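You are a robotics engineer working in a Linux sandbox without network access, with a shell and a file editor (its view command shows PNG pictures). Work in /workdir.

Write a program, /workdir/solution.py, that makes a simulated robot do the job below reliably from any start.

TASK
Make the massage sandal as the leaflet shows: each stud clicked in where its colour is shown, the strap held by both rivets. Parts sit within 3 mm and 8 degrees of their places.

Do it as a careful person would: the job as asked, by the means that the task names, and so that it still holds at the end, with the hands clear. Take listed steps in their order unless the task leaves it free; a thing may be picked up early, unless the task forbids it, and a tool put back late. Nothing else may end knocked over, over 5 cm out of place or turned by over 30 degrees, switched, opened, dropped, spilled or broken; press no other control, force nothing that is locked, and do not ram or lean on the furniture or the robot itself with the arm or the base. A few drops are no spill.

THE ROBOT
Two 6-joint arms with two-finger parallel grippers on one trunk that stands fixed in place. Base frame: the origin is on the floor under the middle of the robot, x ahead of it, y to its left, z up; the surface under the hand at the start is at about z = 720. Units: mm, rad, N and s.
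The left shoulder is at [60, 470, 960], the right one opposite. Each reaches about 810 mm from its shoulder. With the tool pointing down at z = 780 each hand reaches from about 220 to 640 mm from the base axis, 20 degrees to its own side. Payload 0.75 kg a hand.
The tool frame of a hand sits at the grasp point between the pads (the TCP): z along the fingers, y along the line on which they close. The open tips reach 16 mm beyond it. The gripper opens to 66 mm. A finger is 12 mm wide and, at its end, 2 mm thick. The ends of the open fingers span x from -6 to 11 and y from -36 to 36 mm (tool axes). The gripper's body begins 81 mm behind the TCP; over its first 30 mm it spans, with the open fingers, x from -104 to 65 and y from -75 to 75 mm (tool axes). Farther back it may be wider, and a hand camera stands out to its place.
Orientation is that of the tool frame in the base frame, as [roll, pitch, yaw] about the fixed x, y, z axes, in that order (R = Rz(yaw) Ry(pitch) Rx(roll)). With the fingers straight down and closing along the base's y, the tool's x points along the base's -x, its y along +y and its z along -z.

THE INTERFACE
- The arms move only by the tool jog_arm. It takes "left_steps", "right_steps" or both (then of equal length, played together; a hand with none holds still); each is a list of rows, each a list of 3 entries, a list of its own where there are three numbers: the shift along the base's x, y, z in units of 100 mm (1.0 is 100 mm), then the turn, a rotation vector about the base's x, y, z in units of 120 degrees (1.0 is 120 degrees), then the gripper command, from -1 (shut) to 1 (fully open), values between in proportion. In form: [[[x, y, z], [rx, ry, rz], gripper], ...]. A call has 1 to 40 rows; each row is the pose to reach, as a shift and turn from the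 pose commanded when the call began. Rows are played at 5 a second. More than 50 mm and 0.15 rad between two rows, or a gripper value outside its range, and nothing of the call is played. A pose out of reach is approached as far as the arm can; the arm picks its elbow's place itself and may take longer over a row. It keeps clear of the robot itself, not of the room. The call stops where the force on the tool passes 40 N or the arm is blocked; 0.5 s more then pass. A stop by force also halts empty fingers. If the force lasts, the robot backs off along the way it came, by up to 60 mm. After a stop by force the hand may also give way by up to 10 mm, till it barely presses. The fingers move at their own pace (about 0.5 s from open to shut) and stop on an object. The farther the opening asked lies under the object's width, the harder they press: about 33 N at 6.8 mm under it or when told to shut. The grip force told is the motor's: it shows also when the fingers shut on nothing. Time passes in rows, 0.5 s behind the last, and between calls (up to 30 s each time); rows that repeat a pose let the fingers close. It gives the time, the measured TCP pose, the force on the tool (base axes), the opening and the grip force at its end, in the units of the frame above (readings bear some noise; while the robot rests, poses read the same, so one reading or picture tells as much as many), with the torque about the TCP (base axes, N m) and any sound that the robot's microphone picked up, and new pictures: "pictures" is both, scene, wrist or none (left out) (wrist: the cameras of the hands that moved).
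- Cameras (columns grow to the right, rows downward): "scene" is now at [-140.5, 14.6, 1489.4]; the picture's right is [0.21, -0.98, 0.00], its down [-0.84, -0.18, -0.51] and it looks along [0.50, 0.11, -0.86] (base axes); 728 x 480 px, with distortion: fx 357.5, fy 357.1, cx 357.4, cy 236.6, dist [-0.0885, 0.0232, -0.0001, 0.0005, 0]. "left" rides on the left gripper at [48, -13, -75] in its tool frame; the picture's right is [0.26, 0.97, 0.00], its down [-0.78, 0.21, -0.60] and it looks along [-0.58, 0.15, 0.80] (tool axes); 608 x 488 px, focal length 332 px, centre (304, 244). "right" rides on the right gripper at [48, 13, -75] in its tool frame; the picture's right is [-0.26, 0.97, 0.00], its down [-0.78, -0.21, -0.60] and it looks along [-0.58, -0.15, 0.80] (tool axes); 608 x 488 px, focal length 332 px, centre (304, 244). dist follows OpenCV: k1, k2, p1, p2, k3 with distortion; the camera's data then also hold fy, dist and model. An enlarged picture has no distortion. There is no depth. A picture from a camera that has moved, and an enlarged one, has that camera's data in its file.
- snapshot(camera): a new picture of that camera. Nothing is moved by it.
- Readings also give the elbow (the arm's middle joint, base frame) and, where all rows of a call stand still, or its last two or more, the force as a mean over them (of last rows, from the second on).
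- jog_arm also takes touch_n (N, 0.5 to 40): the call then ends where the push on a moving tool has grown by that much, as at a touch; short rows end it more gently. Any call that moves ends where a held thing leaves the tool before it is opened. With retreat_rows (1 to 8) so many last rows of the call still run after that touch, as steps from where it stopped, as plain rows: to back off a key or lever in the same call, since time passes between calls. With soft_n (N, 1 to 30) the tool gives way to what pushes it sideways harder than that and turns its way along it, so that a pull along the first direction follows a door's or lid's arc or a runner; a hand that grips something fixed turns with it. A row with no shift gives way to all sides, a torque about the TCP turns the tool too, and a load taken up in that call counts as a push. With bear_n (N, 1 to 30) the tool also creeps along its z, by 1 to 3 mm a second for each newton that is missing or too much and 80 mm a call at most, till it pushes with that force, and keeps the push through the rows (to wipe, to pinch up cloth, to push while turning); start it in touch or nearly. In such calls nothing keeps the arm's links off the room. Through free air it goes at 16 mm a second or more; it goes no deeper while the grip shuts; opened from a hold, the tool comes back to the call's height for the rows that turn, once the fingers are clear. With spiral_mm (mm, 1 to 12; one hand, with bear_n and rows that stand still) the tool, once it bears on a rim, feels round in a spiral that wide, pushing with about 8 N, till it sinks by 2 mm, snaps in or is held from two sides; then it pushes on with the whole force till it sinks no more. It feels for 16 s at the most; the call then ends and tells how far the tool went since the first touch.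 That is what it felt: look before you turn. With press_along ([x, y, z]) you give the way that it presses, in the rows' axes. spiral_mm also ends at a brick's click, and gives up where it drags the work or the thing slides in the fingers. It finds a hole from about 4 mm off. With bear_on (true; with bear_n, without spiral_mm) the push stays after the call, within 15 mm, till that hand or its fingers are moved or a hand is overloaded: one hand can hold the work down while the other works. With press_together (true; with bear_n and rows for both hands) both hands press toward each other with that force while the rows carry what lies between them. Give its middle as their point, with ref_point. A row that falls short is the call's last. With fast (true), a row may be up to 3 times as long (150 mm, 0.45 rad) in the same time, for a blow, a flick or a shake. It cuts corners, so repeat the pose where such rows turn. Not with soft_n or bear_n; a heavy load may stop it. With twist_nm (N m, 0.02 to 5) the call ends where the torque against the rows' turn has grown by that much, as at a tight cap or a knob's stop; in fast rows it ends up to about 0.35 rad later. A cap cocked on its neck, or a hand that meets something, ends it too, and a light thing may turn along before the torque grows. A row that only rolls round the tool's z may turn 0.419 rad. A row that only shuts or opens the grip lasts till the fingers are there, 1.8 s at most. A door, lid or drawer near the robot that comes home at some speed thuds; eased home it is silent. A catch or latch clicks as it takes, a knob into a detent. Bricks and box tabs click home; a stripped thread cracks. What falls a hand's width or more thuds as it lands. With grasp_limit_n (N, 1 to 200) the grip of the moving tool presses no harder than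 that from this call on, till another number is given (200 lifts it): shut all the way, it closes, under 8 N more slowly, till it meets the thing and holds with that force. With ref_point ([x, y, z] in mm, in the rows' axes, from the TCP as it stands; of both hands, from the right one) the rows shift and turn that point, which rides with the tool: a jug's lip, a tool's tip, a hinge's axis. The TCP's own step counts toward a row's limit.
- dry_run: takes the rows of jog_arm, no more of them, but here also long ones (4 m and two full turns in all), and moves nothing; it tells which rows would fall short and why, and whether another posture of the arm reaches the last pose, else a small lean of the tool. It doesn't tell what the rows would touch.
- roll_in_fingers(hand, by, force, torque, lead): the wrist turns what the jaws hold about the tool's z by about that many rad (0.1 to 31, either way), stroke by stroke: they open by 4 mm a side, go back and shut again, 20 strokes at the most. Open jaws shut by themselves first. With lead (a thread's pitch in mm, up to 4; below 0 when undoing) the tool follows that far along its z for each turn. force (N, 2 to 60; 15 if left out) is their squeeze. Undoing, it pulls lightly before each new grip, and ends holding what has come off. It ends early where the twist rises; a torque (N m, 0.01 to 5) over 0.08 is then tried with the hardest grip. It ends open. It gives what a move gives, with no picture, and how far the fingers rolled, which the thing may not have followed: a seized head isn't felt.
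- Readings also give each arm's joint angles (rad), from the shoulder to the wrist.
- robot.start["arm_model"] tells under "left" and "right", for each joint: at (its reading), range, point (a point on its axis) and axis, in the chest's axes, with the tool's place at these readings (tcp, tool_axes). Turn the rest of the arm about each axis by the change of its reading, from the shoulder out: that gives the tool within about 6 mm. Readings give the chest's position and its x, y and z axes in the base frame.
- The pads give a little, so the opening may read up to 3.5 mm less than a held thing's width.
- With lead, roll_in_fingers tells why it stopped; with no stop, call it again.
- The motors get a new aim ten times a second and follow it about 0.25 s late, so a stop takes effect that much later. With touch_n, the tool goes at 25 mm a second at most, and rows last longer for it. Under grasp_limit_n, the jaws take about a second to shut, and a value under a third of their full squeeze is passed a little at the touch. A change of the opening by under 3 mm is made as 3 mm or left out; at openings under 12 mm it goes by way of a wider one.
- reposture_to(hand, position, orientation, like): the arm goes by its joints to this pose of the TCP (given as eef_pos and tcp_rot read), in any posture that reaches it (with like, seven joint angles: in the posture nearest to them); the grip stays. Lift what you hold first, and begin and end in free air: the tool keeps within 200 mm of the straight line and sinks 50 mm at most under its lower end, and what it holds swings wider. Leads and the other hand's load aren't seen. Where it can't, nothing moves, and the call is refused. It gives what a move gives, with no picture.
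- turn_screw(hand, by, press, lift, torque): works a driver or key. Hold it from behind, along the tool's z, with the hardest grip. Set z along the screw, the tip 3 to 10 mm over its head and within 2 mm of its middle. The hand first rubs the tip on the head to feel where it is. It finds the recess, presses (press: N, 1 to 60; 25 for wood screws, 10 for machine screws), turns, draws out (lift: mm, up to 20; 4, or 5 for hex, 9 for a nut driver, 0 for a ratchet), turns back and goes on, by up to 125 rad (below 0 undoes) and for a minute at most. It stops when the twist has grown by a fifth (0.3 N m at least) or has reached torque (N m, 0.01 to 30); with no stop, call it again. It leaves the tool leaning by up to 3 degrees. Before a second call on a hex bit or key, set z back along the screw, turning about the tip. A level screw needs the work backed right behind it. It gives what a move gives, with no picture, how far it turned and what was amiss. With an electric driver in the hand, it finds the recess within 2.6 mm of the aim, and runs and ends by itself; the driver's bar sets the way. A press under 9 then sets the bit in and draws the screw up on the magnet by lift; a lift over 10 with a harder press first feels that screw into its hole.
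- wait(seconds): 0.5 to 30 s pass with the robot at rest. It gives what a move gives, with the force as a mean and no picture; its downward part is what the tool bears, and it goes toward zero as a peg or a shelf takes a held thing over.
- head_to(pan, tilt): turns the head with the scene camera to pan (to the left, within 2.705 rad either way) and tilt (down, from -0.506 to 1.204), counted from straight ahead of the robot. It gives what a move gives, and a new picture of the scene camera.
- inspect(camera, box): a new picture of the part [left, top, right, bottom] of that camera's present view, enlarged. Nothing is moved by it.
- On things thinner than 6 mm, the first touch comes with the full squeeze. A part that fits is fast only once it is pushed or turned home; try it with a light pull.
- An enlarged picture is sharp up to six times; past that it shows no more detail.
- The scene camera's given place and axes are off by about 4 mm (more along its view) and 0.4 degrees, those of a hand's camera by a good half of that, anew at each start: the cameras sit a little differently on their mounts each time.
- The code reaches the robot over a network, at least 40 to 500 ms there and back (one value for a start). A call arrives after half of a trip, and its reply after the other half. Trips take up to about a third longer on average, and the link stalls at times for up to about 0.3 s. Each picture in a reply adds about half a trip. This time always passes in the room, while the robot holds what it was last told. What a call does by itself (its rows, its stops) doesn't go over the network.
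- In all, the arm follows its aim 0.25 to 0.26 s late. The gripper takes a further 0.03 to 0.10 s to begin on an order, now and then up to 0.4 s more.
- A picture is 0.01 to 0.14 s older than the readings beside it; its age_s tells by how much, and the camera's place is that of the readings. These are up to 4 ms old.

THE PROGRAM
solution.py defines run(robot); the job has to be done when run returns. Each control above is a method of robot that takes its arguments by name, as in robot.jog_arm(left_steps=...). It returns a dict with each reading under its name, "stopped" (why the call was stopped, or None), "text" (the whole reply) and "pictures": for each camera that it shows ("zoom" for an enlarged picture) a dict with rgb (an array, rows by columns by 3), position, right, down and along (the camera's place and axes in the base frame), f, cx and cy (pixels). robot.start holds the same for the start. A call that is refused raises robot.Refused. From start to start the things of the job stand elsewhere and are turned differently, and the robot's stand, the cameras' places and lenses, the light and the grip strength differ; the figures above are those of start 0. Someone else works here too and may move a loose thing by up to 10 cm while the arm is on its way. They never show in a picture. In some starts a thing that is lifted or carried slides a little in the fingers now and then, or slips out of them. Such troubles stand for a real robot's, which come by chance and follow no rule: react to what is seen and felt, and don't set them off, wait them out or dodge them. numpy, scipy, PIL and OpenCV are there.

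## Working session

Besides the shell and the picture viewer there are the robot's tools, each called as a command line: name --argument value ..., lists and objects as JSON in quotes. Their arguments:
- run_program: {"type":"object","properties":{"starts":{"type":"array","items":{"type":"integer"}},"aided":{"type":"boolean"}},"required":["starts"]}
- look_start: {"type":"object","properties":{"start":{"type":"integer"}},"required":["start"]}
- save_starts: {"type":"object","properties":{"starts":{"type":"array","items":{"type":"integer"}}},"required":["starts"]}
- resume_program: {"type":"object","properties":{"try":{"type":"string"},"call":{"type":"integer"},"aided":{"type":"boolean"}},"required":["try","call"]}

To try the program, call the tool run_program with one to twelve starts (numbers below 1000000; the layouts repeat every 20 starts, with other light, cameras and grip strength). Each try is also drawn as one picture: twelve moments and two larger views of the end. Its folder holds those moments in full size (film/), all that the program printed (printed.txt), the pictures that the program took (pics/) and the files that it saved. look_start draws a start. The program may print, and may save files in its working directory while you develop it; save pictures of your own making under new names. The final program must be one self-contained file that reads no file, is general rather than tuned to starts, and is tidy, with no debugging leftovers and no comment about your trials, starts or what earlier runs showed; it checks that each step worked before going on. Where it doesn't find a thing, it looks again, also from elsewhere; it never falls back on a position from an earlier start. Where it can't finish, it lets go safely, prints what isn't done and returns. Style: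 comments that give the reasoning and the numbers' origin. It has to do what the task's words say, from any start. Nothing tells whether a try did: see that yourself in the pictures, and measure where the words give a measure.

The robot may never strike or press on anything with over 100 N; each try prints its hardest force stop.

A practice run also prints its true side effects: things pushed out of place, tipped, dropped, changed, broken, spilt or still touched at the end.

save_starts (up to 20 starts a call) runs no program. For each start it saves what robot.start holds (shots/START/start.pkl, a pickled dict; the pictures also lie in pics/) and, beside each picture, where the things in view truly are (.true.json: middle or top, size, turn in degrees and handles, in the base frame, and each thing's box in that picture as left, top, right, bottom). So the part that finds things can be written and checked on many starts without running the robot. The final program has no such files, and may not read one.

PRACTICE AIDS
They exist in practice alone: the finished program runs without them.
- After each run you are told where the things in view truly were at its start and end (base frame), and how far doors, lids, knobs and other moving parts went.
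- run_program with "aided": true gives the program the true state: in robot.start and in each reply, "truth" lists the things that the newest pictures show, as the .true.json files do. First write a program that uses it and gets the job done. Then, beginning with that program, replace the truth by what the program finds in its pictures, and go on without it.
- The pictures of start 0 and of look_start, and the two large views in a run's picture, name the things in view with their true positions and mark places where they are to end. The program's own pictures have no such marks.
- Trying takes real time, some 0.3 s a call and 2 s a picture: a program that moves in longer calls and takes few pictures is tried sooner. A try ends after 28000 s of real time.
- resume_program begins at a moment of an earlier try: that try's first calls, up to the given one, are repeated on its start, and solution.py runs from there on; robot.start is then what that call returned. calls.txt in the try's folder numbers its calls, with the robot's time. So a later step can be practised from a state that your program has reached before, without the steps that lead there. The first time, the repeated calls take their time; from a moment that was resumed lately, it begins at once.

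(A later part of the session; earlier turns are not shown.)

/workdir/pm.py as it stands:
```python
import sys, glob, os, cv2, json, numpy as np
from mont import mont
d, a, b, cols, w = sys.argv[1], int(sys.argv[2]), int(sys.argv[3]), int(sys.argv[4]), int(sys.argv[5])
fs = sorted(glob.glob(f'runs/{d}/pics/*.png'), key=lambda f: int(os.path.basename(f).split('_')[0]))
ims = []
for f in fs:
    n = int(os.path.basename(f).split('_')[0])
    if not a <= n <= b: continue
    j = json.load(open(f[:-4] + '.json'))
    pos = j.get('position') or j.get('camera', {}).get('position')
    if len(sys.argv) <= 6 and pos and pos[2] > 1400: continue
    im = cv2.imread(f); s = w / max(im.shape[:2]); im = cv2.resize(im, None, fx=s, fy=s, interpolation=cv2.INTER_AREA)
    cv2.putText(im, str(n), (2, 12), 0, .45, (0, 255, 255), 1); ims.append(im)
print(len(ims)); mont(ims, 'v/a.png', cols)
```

View /workdir/v/a.png

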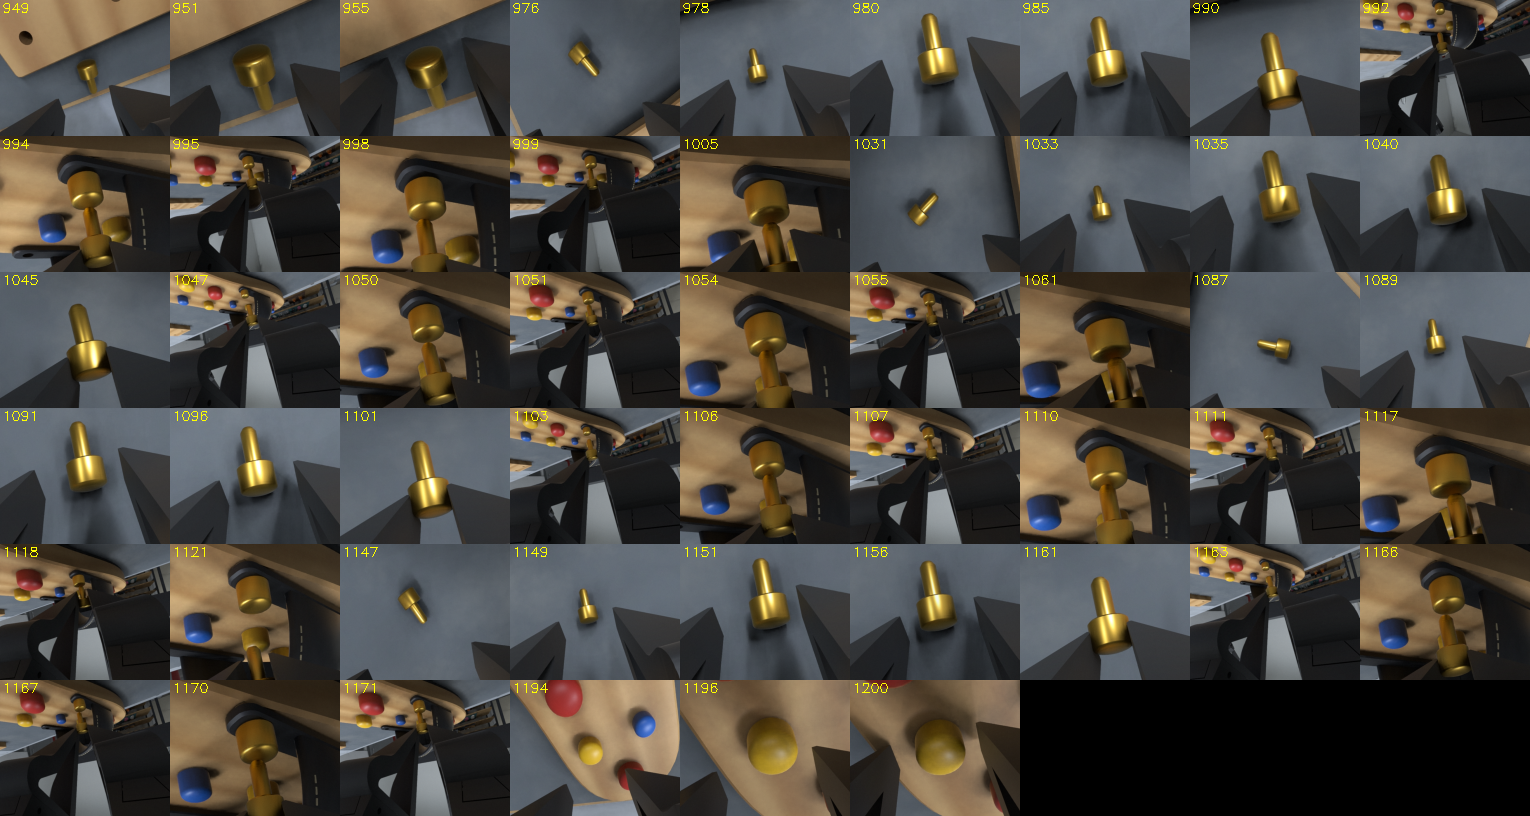

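```bash
cd /workdir && python3 pm.py 042_start1007 873 948 6 250 all; sed -n '925,950p' runs/042_start1007/calls.txt | tr '\n' ';'; cat src/d_world.py
```

```text
24
925 2037.9 s jog_arm;926 2040.3 s jog_arm;927 2040.6 s inspect;928 2049.7 s jog_arm;929 2050.1 s snapshot;930 2052.7 s jog_arm;931 2053.1 s inspect;932 2053.6 s snapshot;933 2056.1 s jog_arm;934 2059.2 s jog_arm;935 2059.5 s inspect;936 2060.1 s snapshot;937 2062.6 s jog_arm;938 2064.6 s jog_arm;939 2066.5 s jog_arm;940 2068.3 s jog_arm;941 2070.8 s jog_arm;942 2071.1 s inspect;943 2073.9 s jog_arm;944 2082.8 s jog_arm;945 2084.0 s jog_arm;946 2084.4 s inspect;947 2085.3 s inspect;948 2085.8 s inspect;949 2086.3 s inspect;950 2087.3 s inspect;

# ---------------------------------------------------------------- what is where
class Chart:
    """A grid over the table, seen from above; rows run along x."""

    corner, cell, shape = np.array([120.0, -900.0]), 2.0, (380, 900)
    points = np.stack(np.meshgrid(corner[0] + cell * np.arange(shape[0]),
                                  corner[1] + cell * np.arange(shape[1]), indexing='ij'), -1)

    @classmethod
    def index(cls, points):
        cells = np.clip(np.rint((points[..., :2] - cls.corner) / cls.cell), 0, np.array(cls.shape) - 1).astype(int)
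        return cells[..., 0], cells[..., 1]

    @classmethod
    def fill(cls, image, polygon, value):
        corners = (polygon[:, 1::-1] - cls.corner[::-1]) / cls.cell
        return cv2.fillPoly(image, [np.int32(corners * 16)], float(value), shift=4)

    @classmethod
    def of(cls, view, image, z):
        """An image of the view's size, laid out on the grid as if all in it were at height z."""
        pixels = view.project(np.dstack([cls.points, np.full(cls.shape, z)]))
        return view.sample(pixels, image) * view.inside(pixels)

    @classmethod
    def best_fit(cls, image, polygons, yaws, allowed):
        """Where a pattern of (polygon, weight) agrees best with the image: score, place and yaw."""
        best = (-np.inf,)
        reach = int(max(norm(polygon[:, :2]).max() for polygon, _ in polygons) / cls.cell) + 1
        padded = np.pad(image, reach).astype(np.float32)
        for yaw in yaws:
            pattern = np.zeros((2 * reach + 1,) * 2, np.float32)
            for polygon, weight in polygons:
                cv2.fillPoly(pattern, [np.int32(((polygon @ rz(yaw).T)[:, 1::-1] / cls.cell + reach) * 16)],
                             float(weight), shift=4)
            score = np.where(allowed, cv2.matchTemplate(padded, pattern, cv2.TM_CCORR), -np.inf)
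            cell = np.unravel_index(score.argmax(), cls.shape)
            best = max(best, (score[cell] / pattern.clip(0).sum(), cls.points[cell], yaw), key=lambda b: b[0])
        return best


def plan_of(points):
    """The convex outline of points as seen from above."""
    return points[cv2.convexHull(points[:, :2].astype(np.float32), returnPoints=False)[:, 0]]


def rectangle(xs, ys):
    return plan_of(box(xs, ys, (0,)))


def within(polygon, point):
    """How far a point lies inside a polygon, seen from above (outside: below 0)."""
    return cv2.pointPolygonTest(polygon[:, :2].astype(np.float32), (float(point[0]), float(point[1])), True)


class Part:
    """A stud or rivet. The scene camera tells on which ray it is, a hand camera how it rests."""

    def __init__(self, kind, middle, ray, level):
        self.kind, self.middle, self.ray, self.level = kind, middle, ray, level
        self.centre = self.axis = None
        self.failures = 0

    @property
    def shape(self):
        return SHAPES[self.kind]

    def rest(self, axis, level, sunk=0.0):
        """Moves the head's middle along the ray to the height that this way of resting gives."""
        inward = axis * self.shape.height * 0.45
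        z = level + self.shape.rest_height(axis) - sunk - inward[2]
        self.middle = self.middle + self.ray * (z - self.middle[2]) / self.ray[2]
        self.centre, self.axis, self.level = self.middle + inward, axis, level
        return self

    def solids(self):
        if self.axis is None:       # it may stand or lie, with its stem any way
            return [self.middle + CIRCLE * (self.shape.radius + 6) + UP * 12]
        return self.shape.at(self.centre, self.axis)


# Three enlarged pictures show the board and the table round it: their middles and the y that each is for.
TILES = [(np.array([30, y, BOARD]), low, high) for y, low, high in ((-300, -640, -150), (0, -150, 150), (300, 150, 640))]


class World:
    """The kit as the scene camera sees it."""

    def __init__(self, link):
        self.link = link
        self.board = self.sole = self.strap = None      # poses: place and axes
        self.parts = []                                 # the loose ones
        self.filled, self.clicked = set(), set()        # numbers of holes
        self.hemmed = set()                             # those that are better filled early
        self.strap_seated = False
        self.stranded = False                           # no way was found from any part to its hole
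        self.missed = []                                # the tool's poses at grips that failed
        self.pan = self.wide = None                     # of the head, and its whole view
        self.nearer = np.zeros(3)                       # how far the scene camera is off its given place

    # -------------------------------------------------------- the model
    def on_board(self, points):
        return self.board[0] + points @ self.board[1].T

    def on_sole(self, points):
        return self.sole[0] + points @ self.sole[1].T

    @staticmethod
    def seat(k):
        """Where the head's underside rests at hole k, in the sole frame."""
        return HOLES[k] + UP * (FOOT if k in RIVETS else 0)

    def seated_part(self, k):
        return Part(KINDS[k], self.on_sole(self.seat(k) + UP * 5), -UP, SOLE).rest(
            -UP, self.on_sole(self.seat(k))[2], SHAPES[KINDS[k]].stem)

    def studs_in(self):
        return set(STUDS) <= self.clicked

    def open_holes(self, kind=None):
        return [k for k in (*STUDS, *RIVETS) if k not in self.filled and kind in (None, KINDS[k])]

    def marks(self):
        """What a picture of the sole shows: rows for match_spots and pieces for trace."""
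        rows, pieces = [], []
        for k, kind in enumerate(KINDS):
            if k in self.filled:
                shape = SHAPES[kind]
                rows.append((*self.seat(k) + UP * shape.height * 0.46, shape.radius * 1.03,
                             COLOURS.index(kind.replace('brass', 'yellow'))))
                lift = 0 if k in self.clicked else 1
                pieces.append(Piece(shape.at(self.seat(k) + UP * lift, -UP)[0], kind))
            elif k in STUDS or not self.strap_seated:
                rows.append((*HOLES[k], HOLE_RADII[k], 0))
                pieces.append(self.rim(k))
            elif k in RIVETS:
                pieces.append(self.rim(k))
        return np.array(rows), pieces + [Piece(piece.points, None) for piece in STRAP[:16]] * self.strap_seated

    def rim(self, k):
        """The rim of hole k, or of the hole in the lug over it."""
        if k in RIVETS and self.strap_seated:
            return Piece(self.seat(k) + CIRCLE * LUG_HOLE, 'dark', solid=False)
        return Piece(HOLES[k] + CIRCLE * HOLE_RADII[k], 'dark', solid=False)

    def level_under(self, point, on_wood):
        if on_wood:
            return SOLE if within(self.on_sole(SOLE_EDGE), point) > -12 else RACK
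        return BOARD if np.all(np.abs((point - self.board[0]) @ self.board[1])[:2] < BOARD_HALF + 3) else TABLE

    def on_the_brink(self, part):
        """Whether a part lies so near the board's front edge that it could roll off to the floor at any time."""
        return (part.level == BOARD and (part.axis is None or abs(part.axis[2]) < 0.5)
                and (part.middle - self.board[0]) @ self.board[1][:, 0] < 10 - BOARD_HALF[0])

    def heights(self, without=(), later=()):
        """A chart of the tops of all things but those named or given, and of studs in the holes to be filled later."""
        chart = np.full(Chart.shape, TABLE, np.float32)
        for xs, ys, height in CLUTTER:
            Chart.fill(chart, self.on_board(rectangle(xs, ys)), TABLE + height)
        chart[Chart.points[..., 0] < PLINTH_FRONT] = PLINTH_TOP
        for part in self.parts:     # where a part lies, there is no clutter
            Chart.fill(chart, part.middle + CIRCLE * 30, TABLE)
        Chart.fill(chart, self.on_board(rectangle(*np.outer(BOARD_HALF, (-1, 1)))), BOARD)
        solids = [self.on_board(rack) for rack in RACKS]
        solids += [points for part in self.parts if part not in without for points in part.solids()]
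        if 'sole' not in without:
            Chart.fill(chart, self.on_sole(SOLE_EDGE), SOLE)
            solids += [self.seated_part(k).solids()[0] for k in {*self.filled, *later} if k not in without]
        if self.strap is not None and 'strap' not in without and not (self.strap_seated and 'sole' in without):
            solids += [piece.at(*self.strap) for piece in STRAP]
        for points in sorted(solids, key=lambda points: points[:, 2].max()):
            top = Chart.fill(np.zeros_like(chart), plan_of(points), points[:, 2].max())
            np.maximum(chart, top, out=chart)
        return chart

    # -------------------------------------------------------- looking
    def aim_head(self, pan):
        """At this tilt the board, 0.95 m off, is in the middle of the picture."""
        if pan != self.pan:
            self.pan, self.wide = pan, View(self.link.call('head_to', pan=pan, tilt=0.8)['pictures']['scene'])

    def zoom(self, point, width):
        reply = self.link.call('inspect', camera='scene', box=self.wide.zoom_box(point, width))
        return View(reply['pictures']['zoom'], -self.nearer)

    def survey(self, doubt=0):
        """Finds everything anew. The arms must be out of the way."""
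        view = self.zoom(np.array([450.0, 0, BOARD]) if self.board is None else self.board[0] + UP * BOARD, 1300)
        self.find_board(view)
        tiles = [self.zoom(self.on_board(middle), 600) for middle, _, _ in TILES]
        self.fit_board(tiles[::2], [view, *tiles])
        self.find_sole(view)
        self.strap_seated = bool(self.filled & set(RIVETS)) or self.studs_in() and self.strap_sits()
        if self.strap_seated:
            self.strap = self.sole
        else:
            self.find_strap(view, doubt)
        self.find_parts(tiles)

    def find_board(self, view):
        """By its two wooden racks and its wooden margin, with grey round them."""
        half = np.outer(BOARD_HALF, (-1, 1))
        pattern = [(rectangle(*half) - (15, 0, 0), 0.7), (rectangle(*half * 0.97) - (15, 0, 0), 0)]
        for rack in RACKS:
            middle = rack.mean(0)
            pattern += [(middle + (plan_of(rack) - middle) * 1.45, -0.8), (plan_of(rack) - (7, 0, 0), 0),
                        (plan_of(rack), 1)]
        score, place, yaw = Chart.best_fit(Chart.of(view, view.mask('wood'), RACK), pattern,
                                           np.radians(np.arange(-8, 8.1, 1)), Chart.points[..., 0] < 600)
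        if score < 0.3:
            raise Failed('the board is not in sight')
        self.board = np.r_[place, 0], rz(yaw)

    def fit_board(self, ends, views):
        """More exactly by the free holes of the racks. Their spacing also tells the camera's true distance."""
        seen = [view.on_level(spot[:2], RACK) for view in ends for spot in find_holes(view, 15) if spot[2] < 6]
        seen, middle = np.reshape(seen, (-1, 1, 3)), self.board[0] + UP * RACK
        spots, holes = np.nonzero(norm(seen - self.on_board(RACK_HOLES)) < 12)

        def residuals(x):
            position, axes = shifted(self.board, self.board[0], x[:6])
            return (position + RACK_HOLES[holes] @ axes.T * (1 + x[6]) - seen[spots, 0])[:, :2].ravel() / 0.5

        x, misses = solve(residuals, np.zeros(7), np.array([3, 3, 1e-3, 1e-6, 1e-6, 0.01, 0.01]))
        self.board, step = shifted(self.board, self.board[0], x[:6]), (middle - views[0].origin) * x[6]
        self.nearer = self.nearer + step
        for view in views:
            view.origin = view.origin + step
        log('board', len(spots), self.board[0], np.degrees(azimuth_of(self.board[1][:, 0])), self.nearer, np.abs(misses).max(initial=0) / 2)  #DEV

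    def find_sole(self, view):
        """By its outline, and then exactly by its holes and studs."""
        wood = view.mask('wood').astype(np.uint8)
        for rack in RACKS:
            Hull(view, self.on_board(rack)).paint(wood, value=0)
        pattern = [(SOLE_EDGE * (1.15, 1.4, 0), -0.7), (SOLE_EDGE * (1.04, 1.12, 0), 0), (SOLE_EDGE, 1)]
        chart, near = Chart.of(view, wood, SOLE - 10), norm(Chart.points - self.board[0][:2]) < 260
        score, place, yaw = Chart.best_fit(chart, pattern, np.radians(np.arange(0, 180, 6)), near)
        if score < 0.25:
            raise Failed('the sole is not in sight')
        # The outline does not tell heel from toe for sure; the holes do.
        self.fit_sole(np.zeros(3), np.r_[place, SOLE], (yaw, yaw + np.pi), 12, 5)

    def fit_sole(self, local, point, yaws, leeway, least):
        """By at least so many marks, given how it may be turned and, within leeway, where one of its points is."""
        poses = [(point - rz(yaw) @ local, rz(yaw)) for yaw in yaws]
        middle = np.mean([position for position, _ in poses], 0)
        view = self.zoom(middle, 400)
        spots = find_spots(view, 2 * int(6 * view.scale(middle)) + 1)
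        spots = spots[norm(view.on_level(spots[:, :2], SOLE) - middle) < 160]
        pose, seen = max((match_spots(view, spots, self.marks()[0], pose, point, (leeway, leeway, 1, 0.02, 0.03, 0.1))
                          for pose in poses), key=lambda match: len(match[1]))
        log('sole', len(seen), len(spots), pose[0], np.degrees(turn_vector(pose[1])), truth(self.link, 'sole', middle))  #DEV
        if len(seen) < least:
            dump('nosole', view, dots=spots)  #DEV
            raise Failed('the holes of the sole are not in sight')
        self.sole = view.on_level(view.project(pose[0]), SOLE), rz(azimuth_of(pose[1][:, 0]))

    def strap_sits(self):
        """Whether the strap's outline is just where it is with all pegs in their holes."""
        view = self.zoom(self.on_sole(STRAP_MIDDLE), 220)
        pose, shown, good = trace([view], STRAP, self.sole, self.on_sole(STRAP_MIDDLE), (3, 3, 1, 0.04, 0.04, 0.04),
                                  reaches=(3, 2, 1))
        # Its distance is told too poorly to count. A peg beside its hole shows at least 4 mm off.
        off = norm(view.project(pose[0] + HOLES[PEGS] @ pose[1].T) - view.project(self.on_sole(HOLES[PEGS])))
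        off = off.max() / view.scale(pose[0])
        dump('sits %.2f %.1f' % (good.sum() / shown.sum(), off), view)  #DEV
        return bool(good.sum() > 0.3 * shown.sum() and off < 3)

    def find_strap(self, wide, doubt=0):
        """Tries the darkest places of its size in turn, beginning where it last was."""
        allowed = Chart.fill(np.zeros(Chart.shape, np.float32), self.on_board(rectangle((-165, 200), (-620, 620))), 1)
        for xs, ys, _ in CLUTTER:
            Chart.fill(allowed, self.on_board(rectangle(xs, ys)), 0)
        board = self.on_board(box(range(-120, 121, 20), range(-300, 301, 20), (BOARD,)))
        grey = np.median(wide.sample(wide.project(board)[None]).max(2))
        dark = cv2.GaussianBlur(Chart.of(wide, darkness(wide, grey), BOARD + 25) * allowed, (0, 0), 20 / Chart.cell)
        if self.strap is not None:
            dark[norm(Chart.points - self.strap[0][:2]) < 80] *= 2
        for _ in range(3):
            middle = np.r_[Chart.points[np.unravel_index(dark.argmax(), Chart.shape)], BOARD + 25]
            dark[norm(Chart.points - middle[:2]) < 70] = 0
            view = self.zoom(middle, 320)
            # Upright, its true pose scores over 1 and a wrong one about 0. With no seam in sight,
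            # a toppled pose scores about 0.7 even if it is wrong, so that is tried last.
            # While things go wrong, the bar between the two is moved to and fro.
            bar = (0.6, 0.6, 0.1, 0.9)[doubt % 4]
            score, pose = search_strap(view, darkness(view, grey), middle, self.strap, False)
            if score < bar:
                score, pose = max((score, pose), search_strap(view, darkness(view, grey), middle, self.strap, True),
                                  key=lambda found: found[0])
            dump('strap %.2f' % score, view, [p.at(*pose) for p in STRAP[-4:]])  #DEV
            if score > min(bar, 0.4):
                self.strap = self.dropped(view, *pose)
                log('strap', self.strap[0] + self.strap[1] @ [22.2, 0, 26], np.degrees(turn_vector(self.strap[1])), truth(self.link, 'strap', middle))  #DEV
                return
        self.strap = None

    def dropped(self, view, position, axes):
        """The strap's size tells its distance less well than the height of what it rests on does."""
        ground, middle = self.heights(['strap', *self.parts]), position + axes @ STRAP_MIDDLE
        points = np.concatenate([piece.at(position, axes) for piece in STRAP])
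        for z in np.arange(SOLE + 80, TABLE, -0.5):
            shift = view.on_level(view.project(middle), z) - middle
            if np.any(points[:, 2] + shift[2] < ground[Chart.index(points + shift)] - 1.5):
                break
        return position + shift, axes

    def find_parts(self, tiles):
        """Finds the loose studs and rivets, and those that stand in the sole."""
        found = []
        for view, (middle, low, high) in zip(tiles, TILES):
            scale = view.scale(self.on_board(middle))
            for colour in ('red', 'yellow', 'blue'):
                for blob in find_blobs(view, colour, scale):
                    local = (view.on_level(blob.middle, BOARD + 10) - self.board[0]) @ self.board[1]
                    if low <= local[1] < high and -190 < local[0] < 300:
                        found.append((blob, blob.kind(colour), local))
            dump('tile', view, dots=[(*b.middle, 14) for b, _, _ in found if b.view is view])  #DEV
        filled, loose = set(self.clicked), []
        for blob, kind, local in found:
            view, shape = blob.view, SHAPES[kind]
            holes = {k for k in self.filled if TINTS[KINDS[k]] == TINTS[kind] and norm(
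                view.on_level(blob.middle, SOLE + self.seat(k)[2] + 6)[:2] - self.on_sole(HOLES[k])[:2]) < 8}
            if holes:
                filled |= holes
                continue
            low = view.on_level(blob.middle, BOARD + 9)
            rack_top = view.on_level(blob.middle, RACK + 6)
            if within(self.on_sole(SOLE_EDGE), low) > -3:
                level = SOLE
            elif (norm(self.on_board(RACK_HOLES)[:, :2] - rack_top[:2]).min() < 9
                  or max(within(plan_of(self.on_board(rack)), low) for rack in RACKS) > 0):
                level = RACK
            else:
                level = self.level_under(low, False)
            middle = view.on_level(blob.middle, level + 9)
            # Clutter has these colours too, but seldom a stud's outline, and it lies off the board.
            likeness = max(blob.overlap(shape, blob.align(shape, axis, view.depth(middle), 40), axis)
                           for axis in resting_axes()[:26:2])
            doubt = 1 - likeness + np.maximum(np.abs(local[:2]) - BOARD_HALF, 0).max() / 600
            # What is known of a part holds as long as it has not moved.
            same = [part for part in self.parts if TINTS[part.kind] == TINTS[kind]
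                    and norm(view.project(part.middle) - blob.middle) < 2 * blob.scale]
            loose.append((doubt, same[0] if same else Part(kind, middle, view.ray(blob.middle), level)))
        loose = [part for doubt, part in sorted(loose, key=lambda p: p[0]) if doubt < 0.62]
        self.filled, self.parts = filled, []
        for kinds in (('red',), ('blue',), ('yellow', 'brass')):
            self.parts += [part for part in loose if part.kind in kinds][:sum(len(self.open_holes(k)) for k in kinds)]
        log('parts', [(p.kind[:2], *p.middle.astype(int).tolist()) for p in self.parts], 'filled', self.filled)  #DEV


def darkness(view, grey):
    """From 0 to 1: how much darker than the board's grey each place is. The strap is half as bright."""
    return np.clip((0.85 - cv2.GaussianBlur(view.rgb.max(2), (0, 0), 0.8) / grey) / 0.3, 0, 1)


def search_strap(view, dark, middle, known, toppled):
    """The strap within 45 mm of this place: how well its outline and seams fit, and its pose."""
    scale = 0.7 if toppled else 1.2     # px a mm in the search
    shrink, reach, size = scale / view.scale(middle), int(45 * scale), int(85 * scale)
    corner = np.rint(view.project(middle) * shrink).astype(int) - size
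    to_seams = cv2.distanceTransform(1 - ridges(view, view.scale(middle)), cv2.DIST_L2, 3) / view.scale(middle)
    image = cv2.resize(np.dstack([dark, np.exp(-(to_seams / 2) ** 2)]), None, fx=shrink, fy=shrink, interpolation=cv2.INTER_AREA)
    image = cv2.warpAffine(np.float32(image), np.c_[np.eye(2), reach - corner], (2 * (reach + size) + 1,) * 2)

    def fit(axes):
        """How well, at its best place, the strap at these axes stands out dark with bright seams; and that pose."""
        position = middle - axes @ STRAP_MIDDLE
        shape, seams = np.zeros((2, 2 * size + 1, 2 * size + 1), np.float32)
        for piece in STRAP:
            pixels = view.project(piece.at(position, axes)) * shrink - corner
            cv2.fillConvexPoly(shape, cv2.convexHull(np.int32(pixels * 16)), 1, shift=4)
        pixels = view.project(position + STITCHES.reshape(-1, 3)[facing(view, (position, axes))] @ axes.T) * shrink - corner
        seams[tuple(np.rint(pixels).astype(int).T[::-1])] = 12 * scale ** 2     # a stitch counts as 12 square mm
        score = cv2.matchTemplate(image, np.dstack([shape - cv2.GaussianBlur(shape, (0, 0), 5 * scale) * 0.85, seams]), cv2.TM_CCORR)
        shift = (np.array(np.unravel_index(score.argmax(), score.shape))[::-1] - reach) / shrink
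        return (score.max() - 0.06 * shape.sum() - 0.3 * seams.sum(),
                position + view.on_level(view.project(middle) + shift, middle[2]) - middle, axes)

    def best(fits, count):
        """Front and back look much alike, so the best fits of several sorts are kept."""
        kept = []
        for found in sorted(fits, key=lambda found: -found[0]):
            if len(kept) < count and all(norm(turn_vector(found[2].T @ other[2])) > 0.5 for other in kept):
                kept.append(found)
        return kept

    def on_seams(pose, pivot, spread):
        """The pose that lays its stitches on the seams, and by how much those found outweigh those missed."""
        stitches = STITCHES.reshape(-1, 3)[facing(view, pose)]

        def residuals(x):
            position, axes = shifted(pose, pivot, x)
            return map_coordinates(to_seams, view.project(position + stitches @ axes.T).T[::-1], order=1, cval=9) / 0.4

        x, misses = solve(residuals, np.zeros(6), spread * min(1, 0.01 + (len(stitches) / 50) ** 2))
        return shifted(pose, pivot, x), (misses < 1.5).sum() - 0.6 * len(misses)

    def refine(pose):
        """The seams tell upright from toppled, and the lugs front from back."""
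        pivot = pose[0] + pose[1] @ STRAP_MIDDLE
        spread = np.array((4, 4, 4, 0.1, 0.1, 0.1) if toppled else (4, 4, 1, 0.04, 0.04, 0.08))
        pose = pose if toppled else on_seams(pose, pivot, spread)[0]
        for reaches in ((5, 3), (3, 2, 1))[not toppled:]:
            pose = trace([view], STRAP, pose, pivot, spread, reaches=reaches)[0]
        pose, stitches = on_seams(pose, pivot, spread)
        pose, shown, good = trace([view], STRAP, pose, pivot, spread / 5, reaches=(2, 1))
        return good.sum() / max(shown.sum(), 1) + stitches / 40 + (good - 0.3 * shown)[LUGS].sum() / 60, *pose

    def around(axes, step):
        return [turn(d) @ axes for d in np.r_[np.eye(3), -np.eye(3)] * step]

    # It rests on its pegs, or else on either edge, either side or its top.
    stances = [ry(1.5), ry(-1.25), turn((1.5, 0, 0)), turn((-1.5, 0, 0)), ry(2.95)] if toppled else [np.eye(3)]
    fits = [fit(rz(yaw) @ axes) for yaw in np.radians(np.arange(0, 360, 10)) for axes in stances]
    for step in (0.25, 0.15, 0.1) if toppled else ():       # it may be propped on something
        fits = [best([found, *map(fit, around(found[2], step))], 1)[0] for found in best(fits, 16)]
    poses = [found[1:] for found in best(fits, 8 if toppled else 3)]
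    if known is not None and (known[1][2, 2] < 0.85) == toppled and norm(known[0] + known[1] @ STRAP_MIDDLE - middle) < 55:
        poses.append(known)
    fits = [refine(pose) for pose in poses]
    for count in (4, 2) if toppled else ():                 # shadows mislead the first search, but not the edges
        fits += [refine((position + (axes - other) @ STRAP_MIDDLE, other))
                 for _, position, axes in best(fits, count) for other in around(axes, 0.25)]
    log('   strap fits', [(round(float(f[0]), 2), *np.degrees(turn_vector(f[2])).astype(int).tolist()) for f in best(fits, 4)])  #DEV
    score, *pose = max(best(fits, 1)[0], refine(best(fits, 1)[0][1:]), key=lambda found: found[0])
    return score, pose
```

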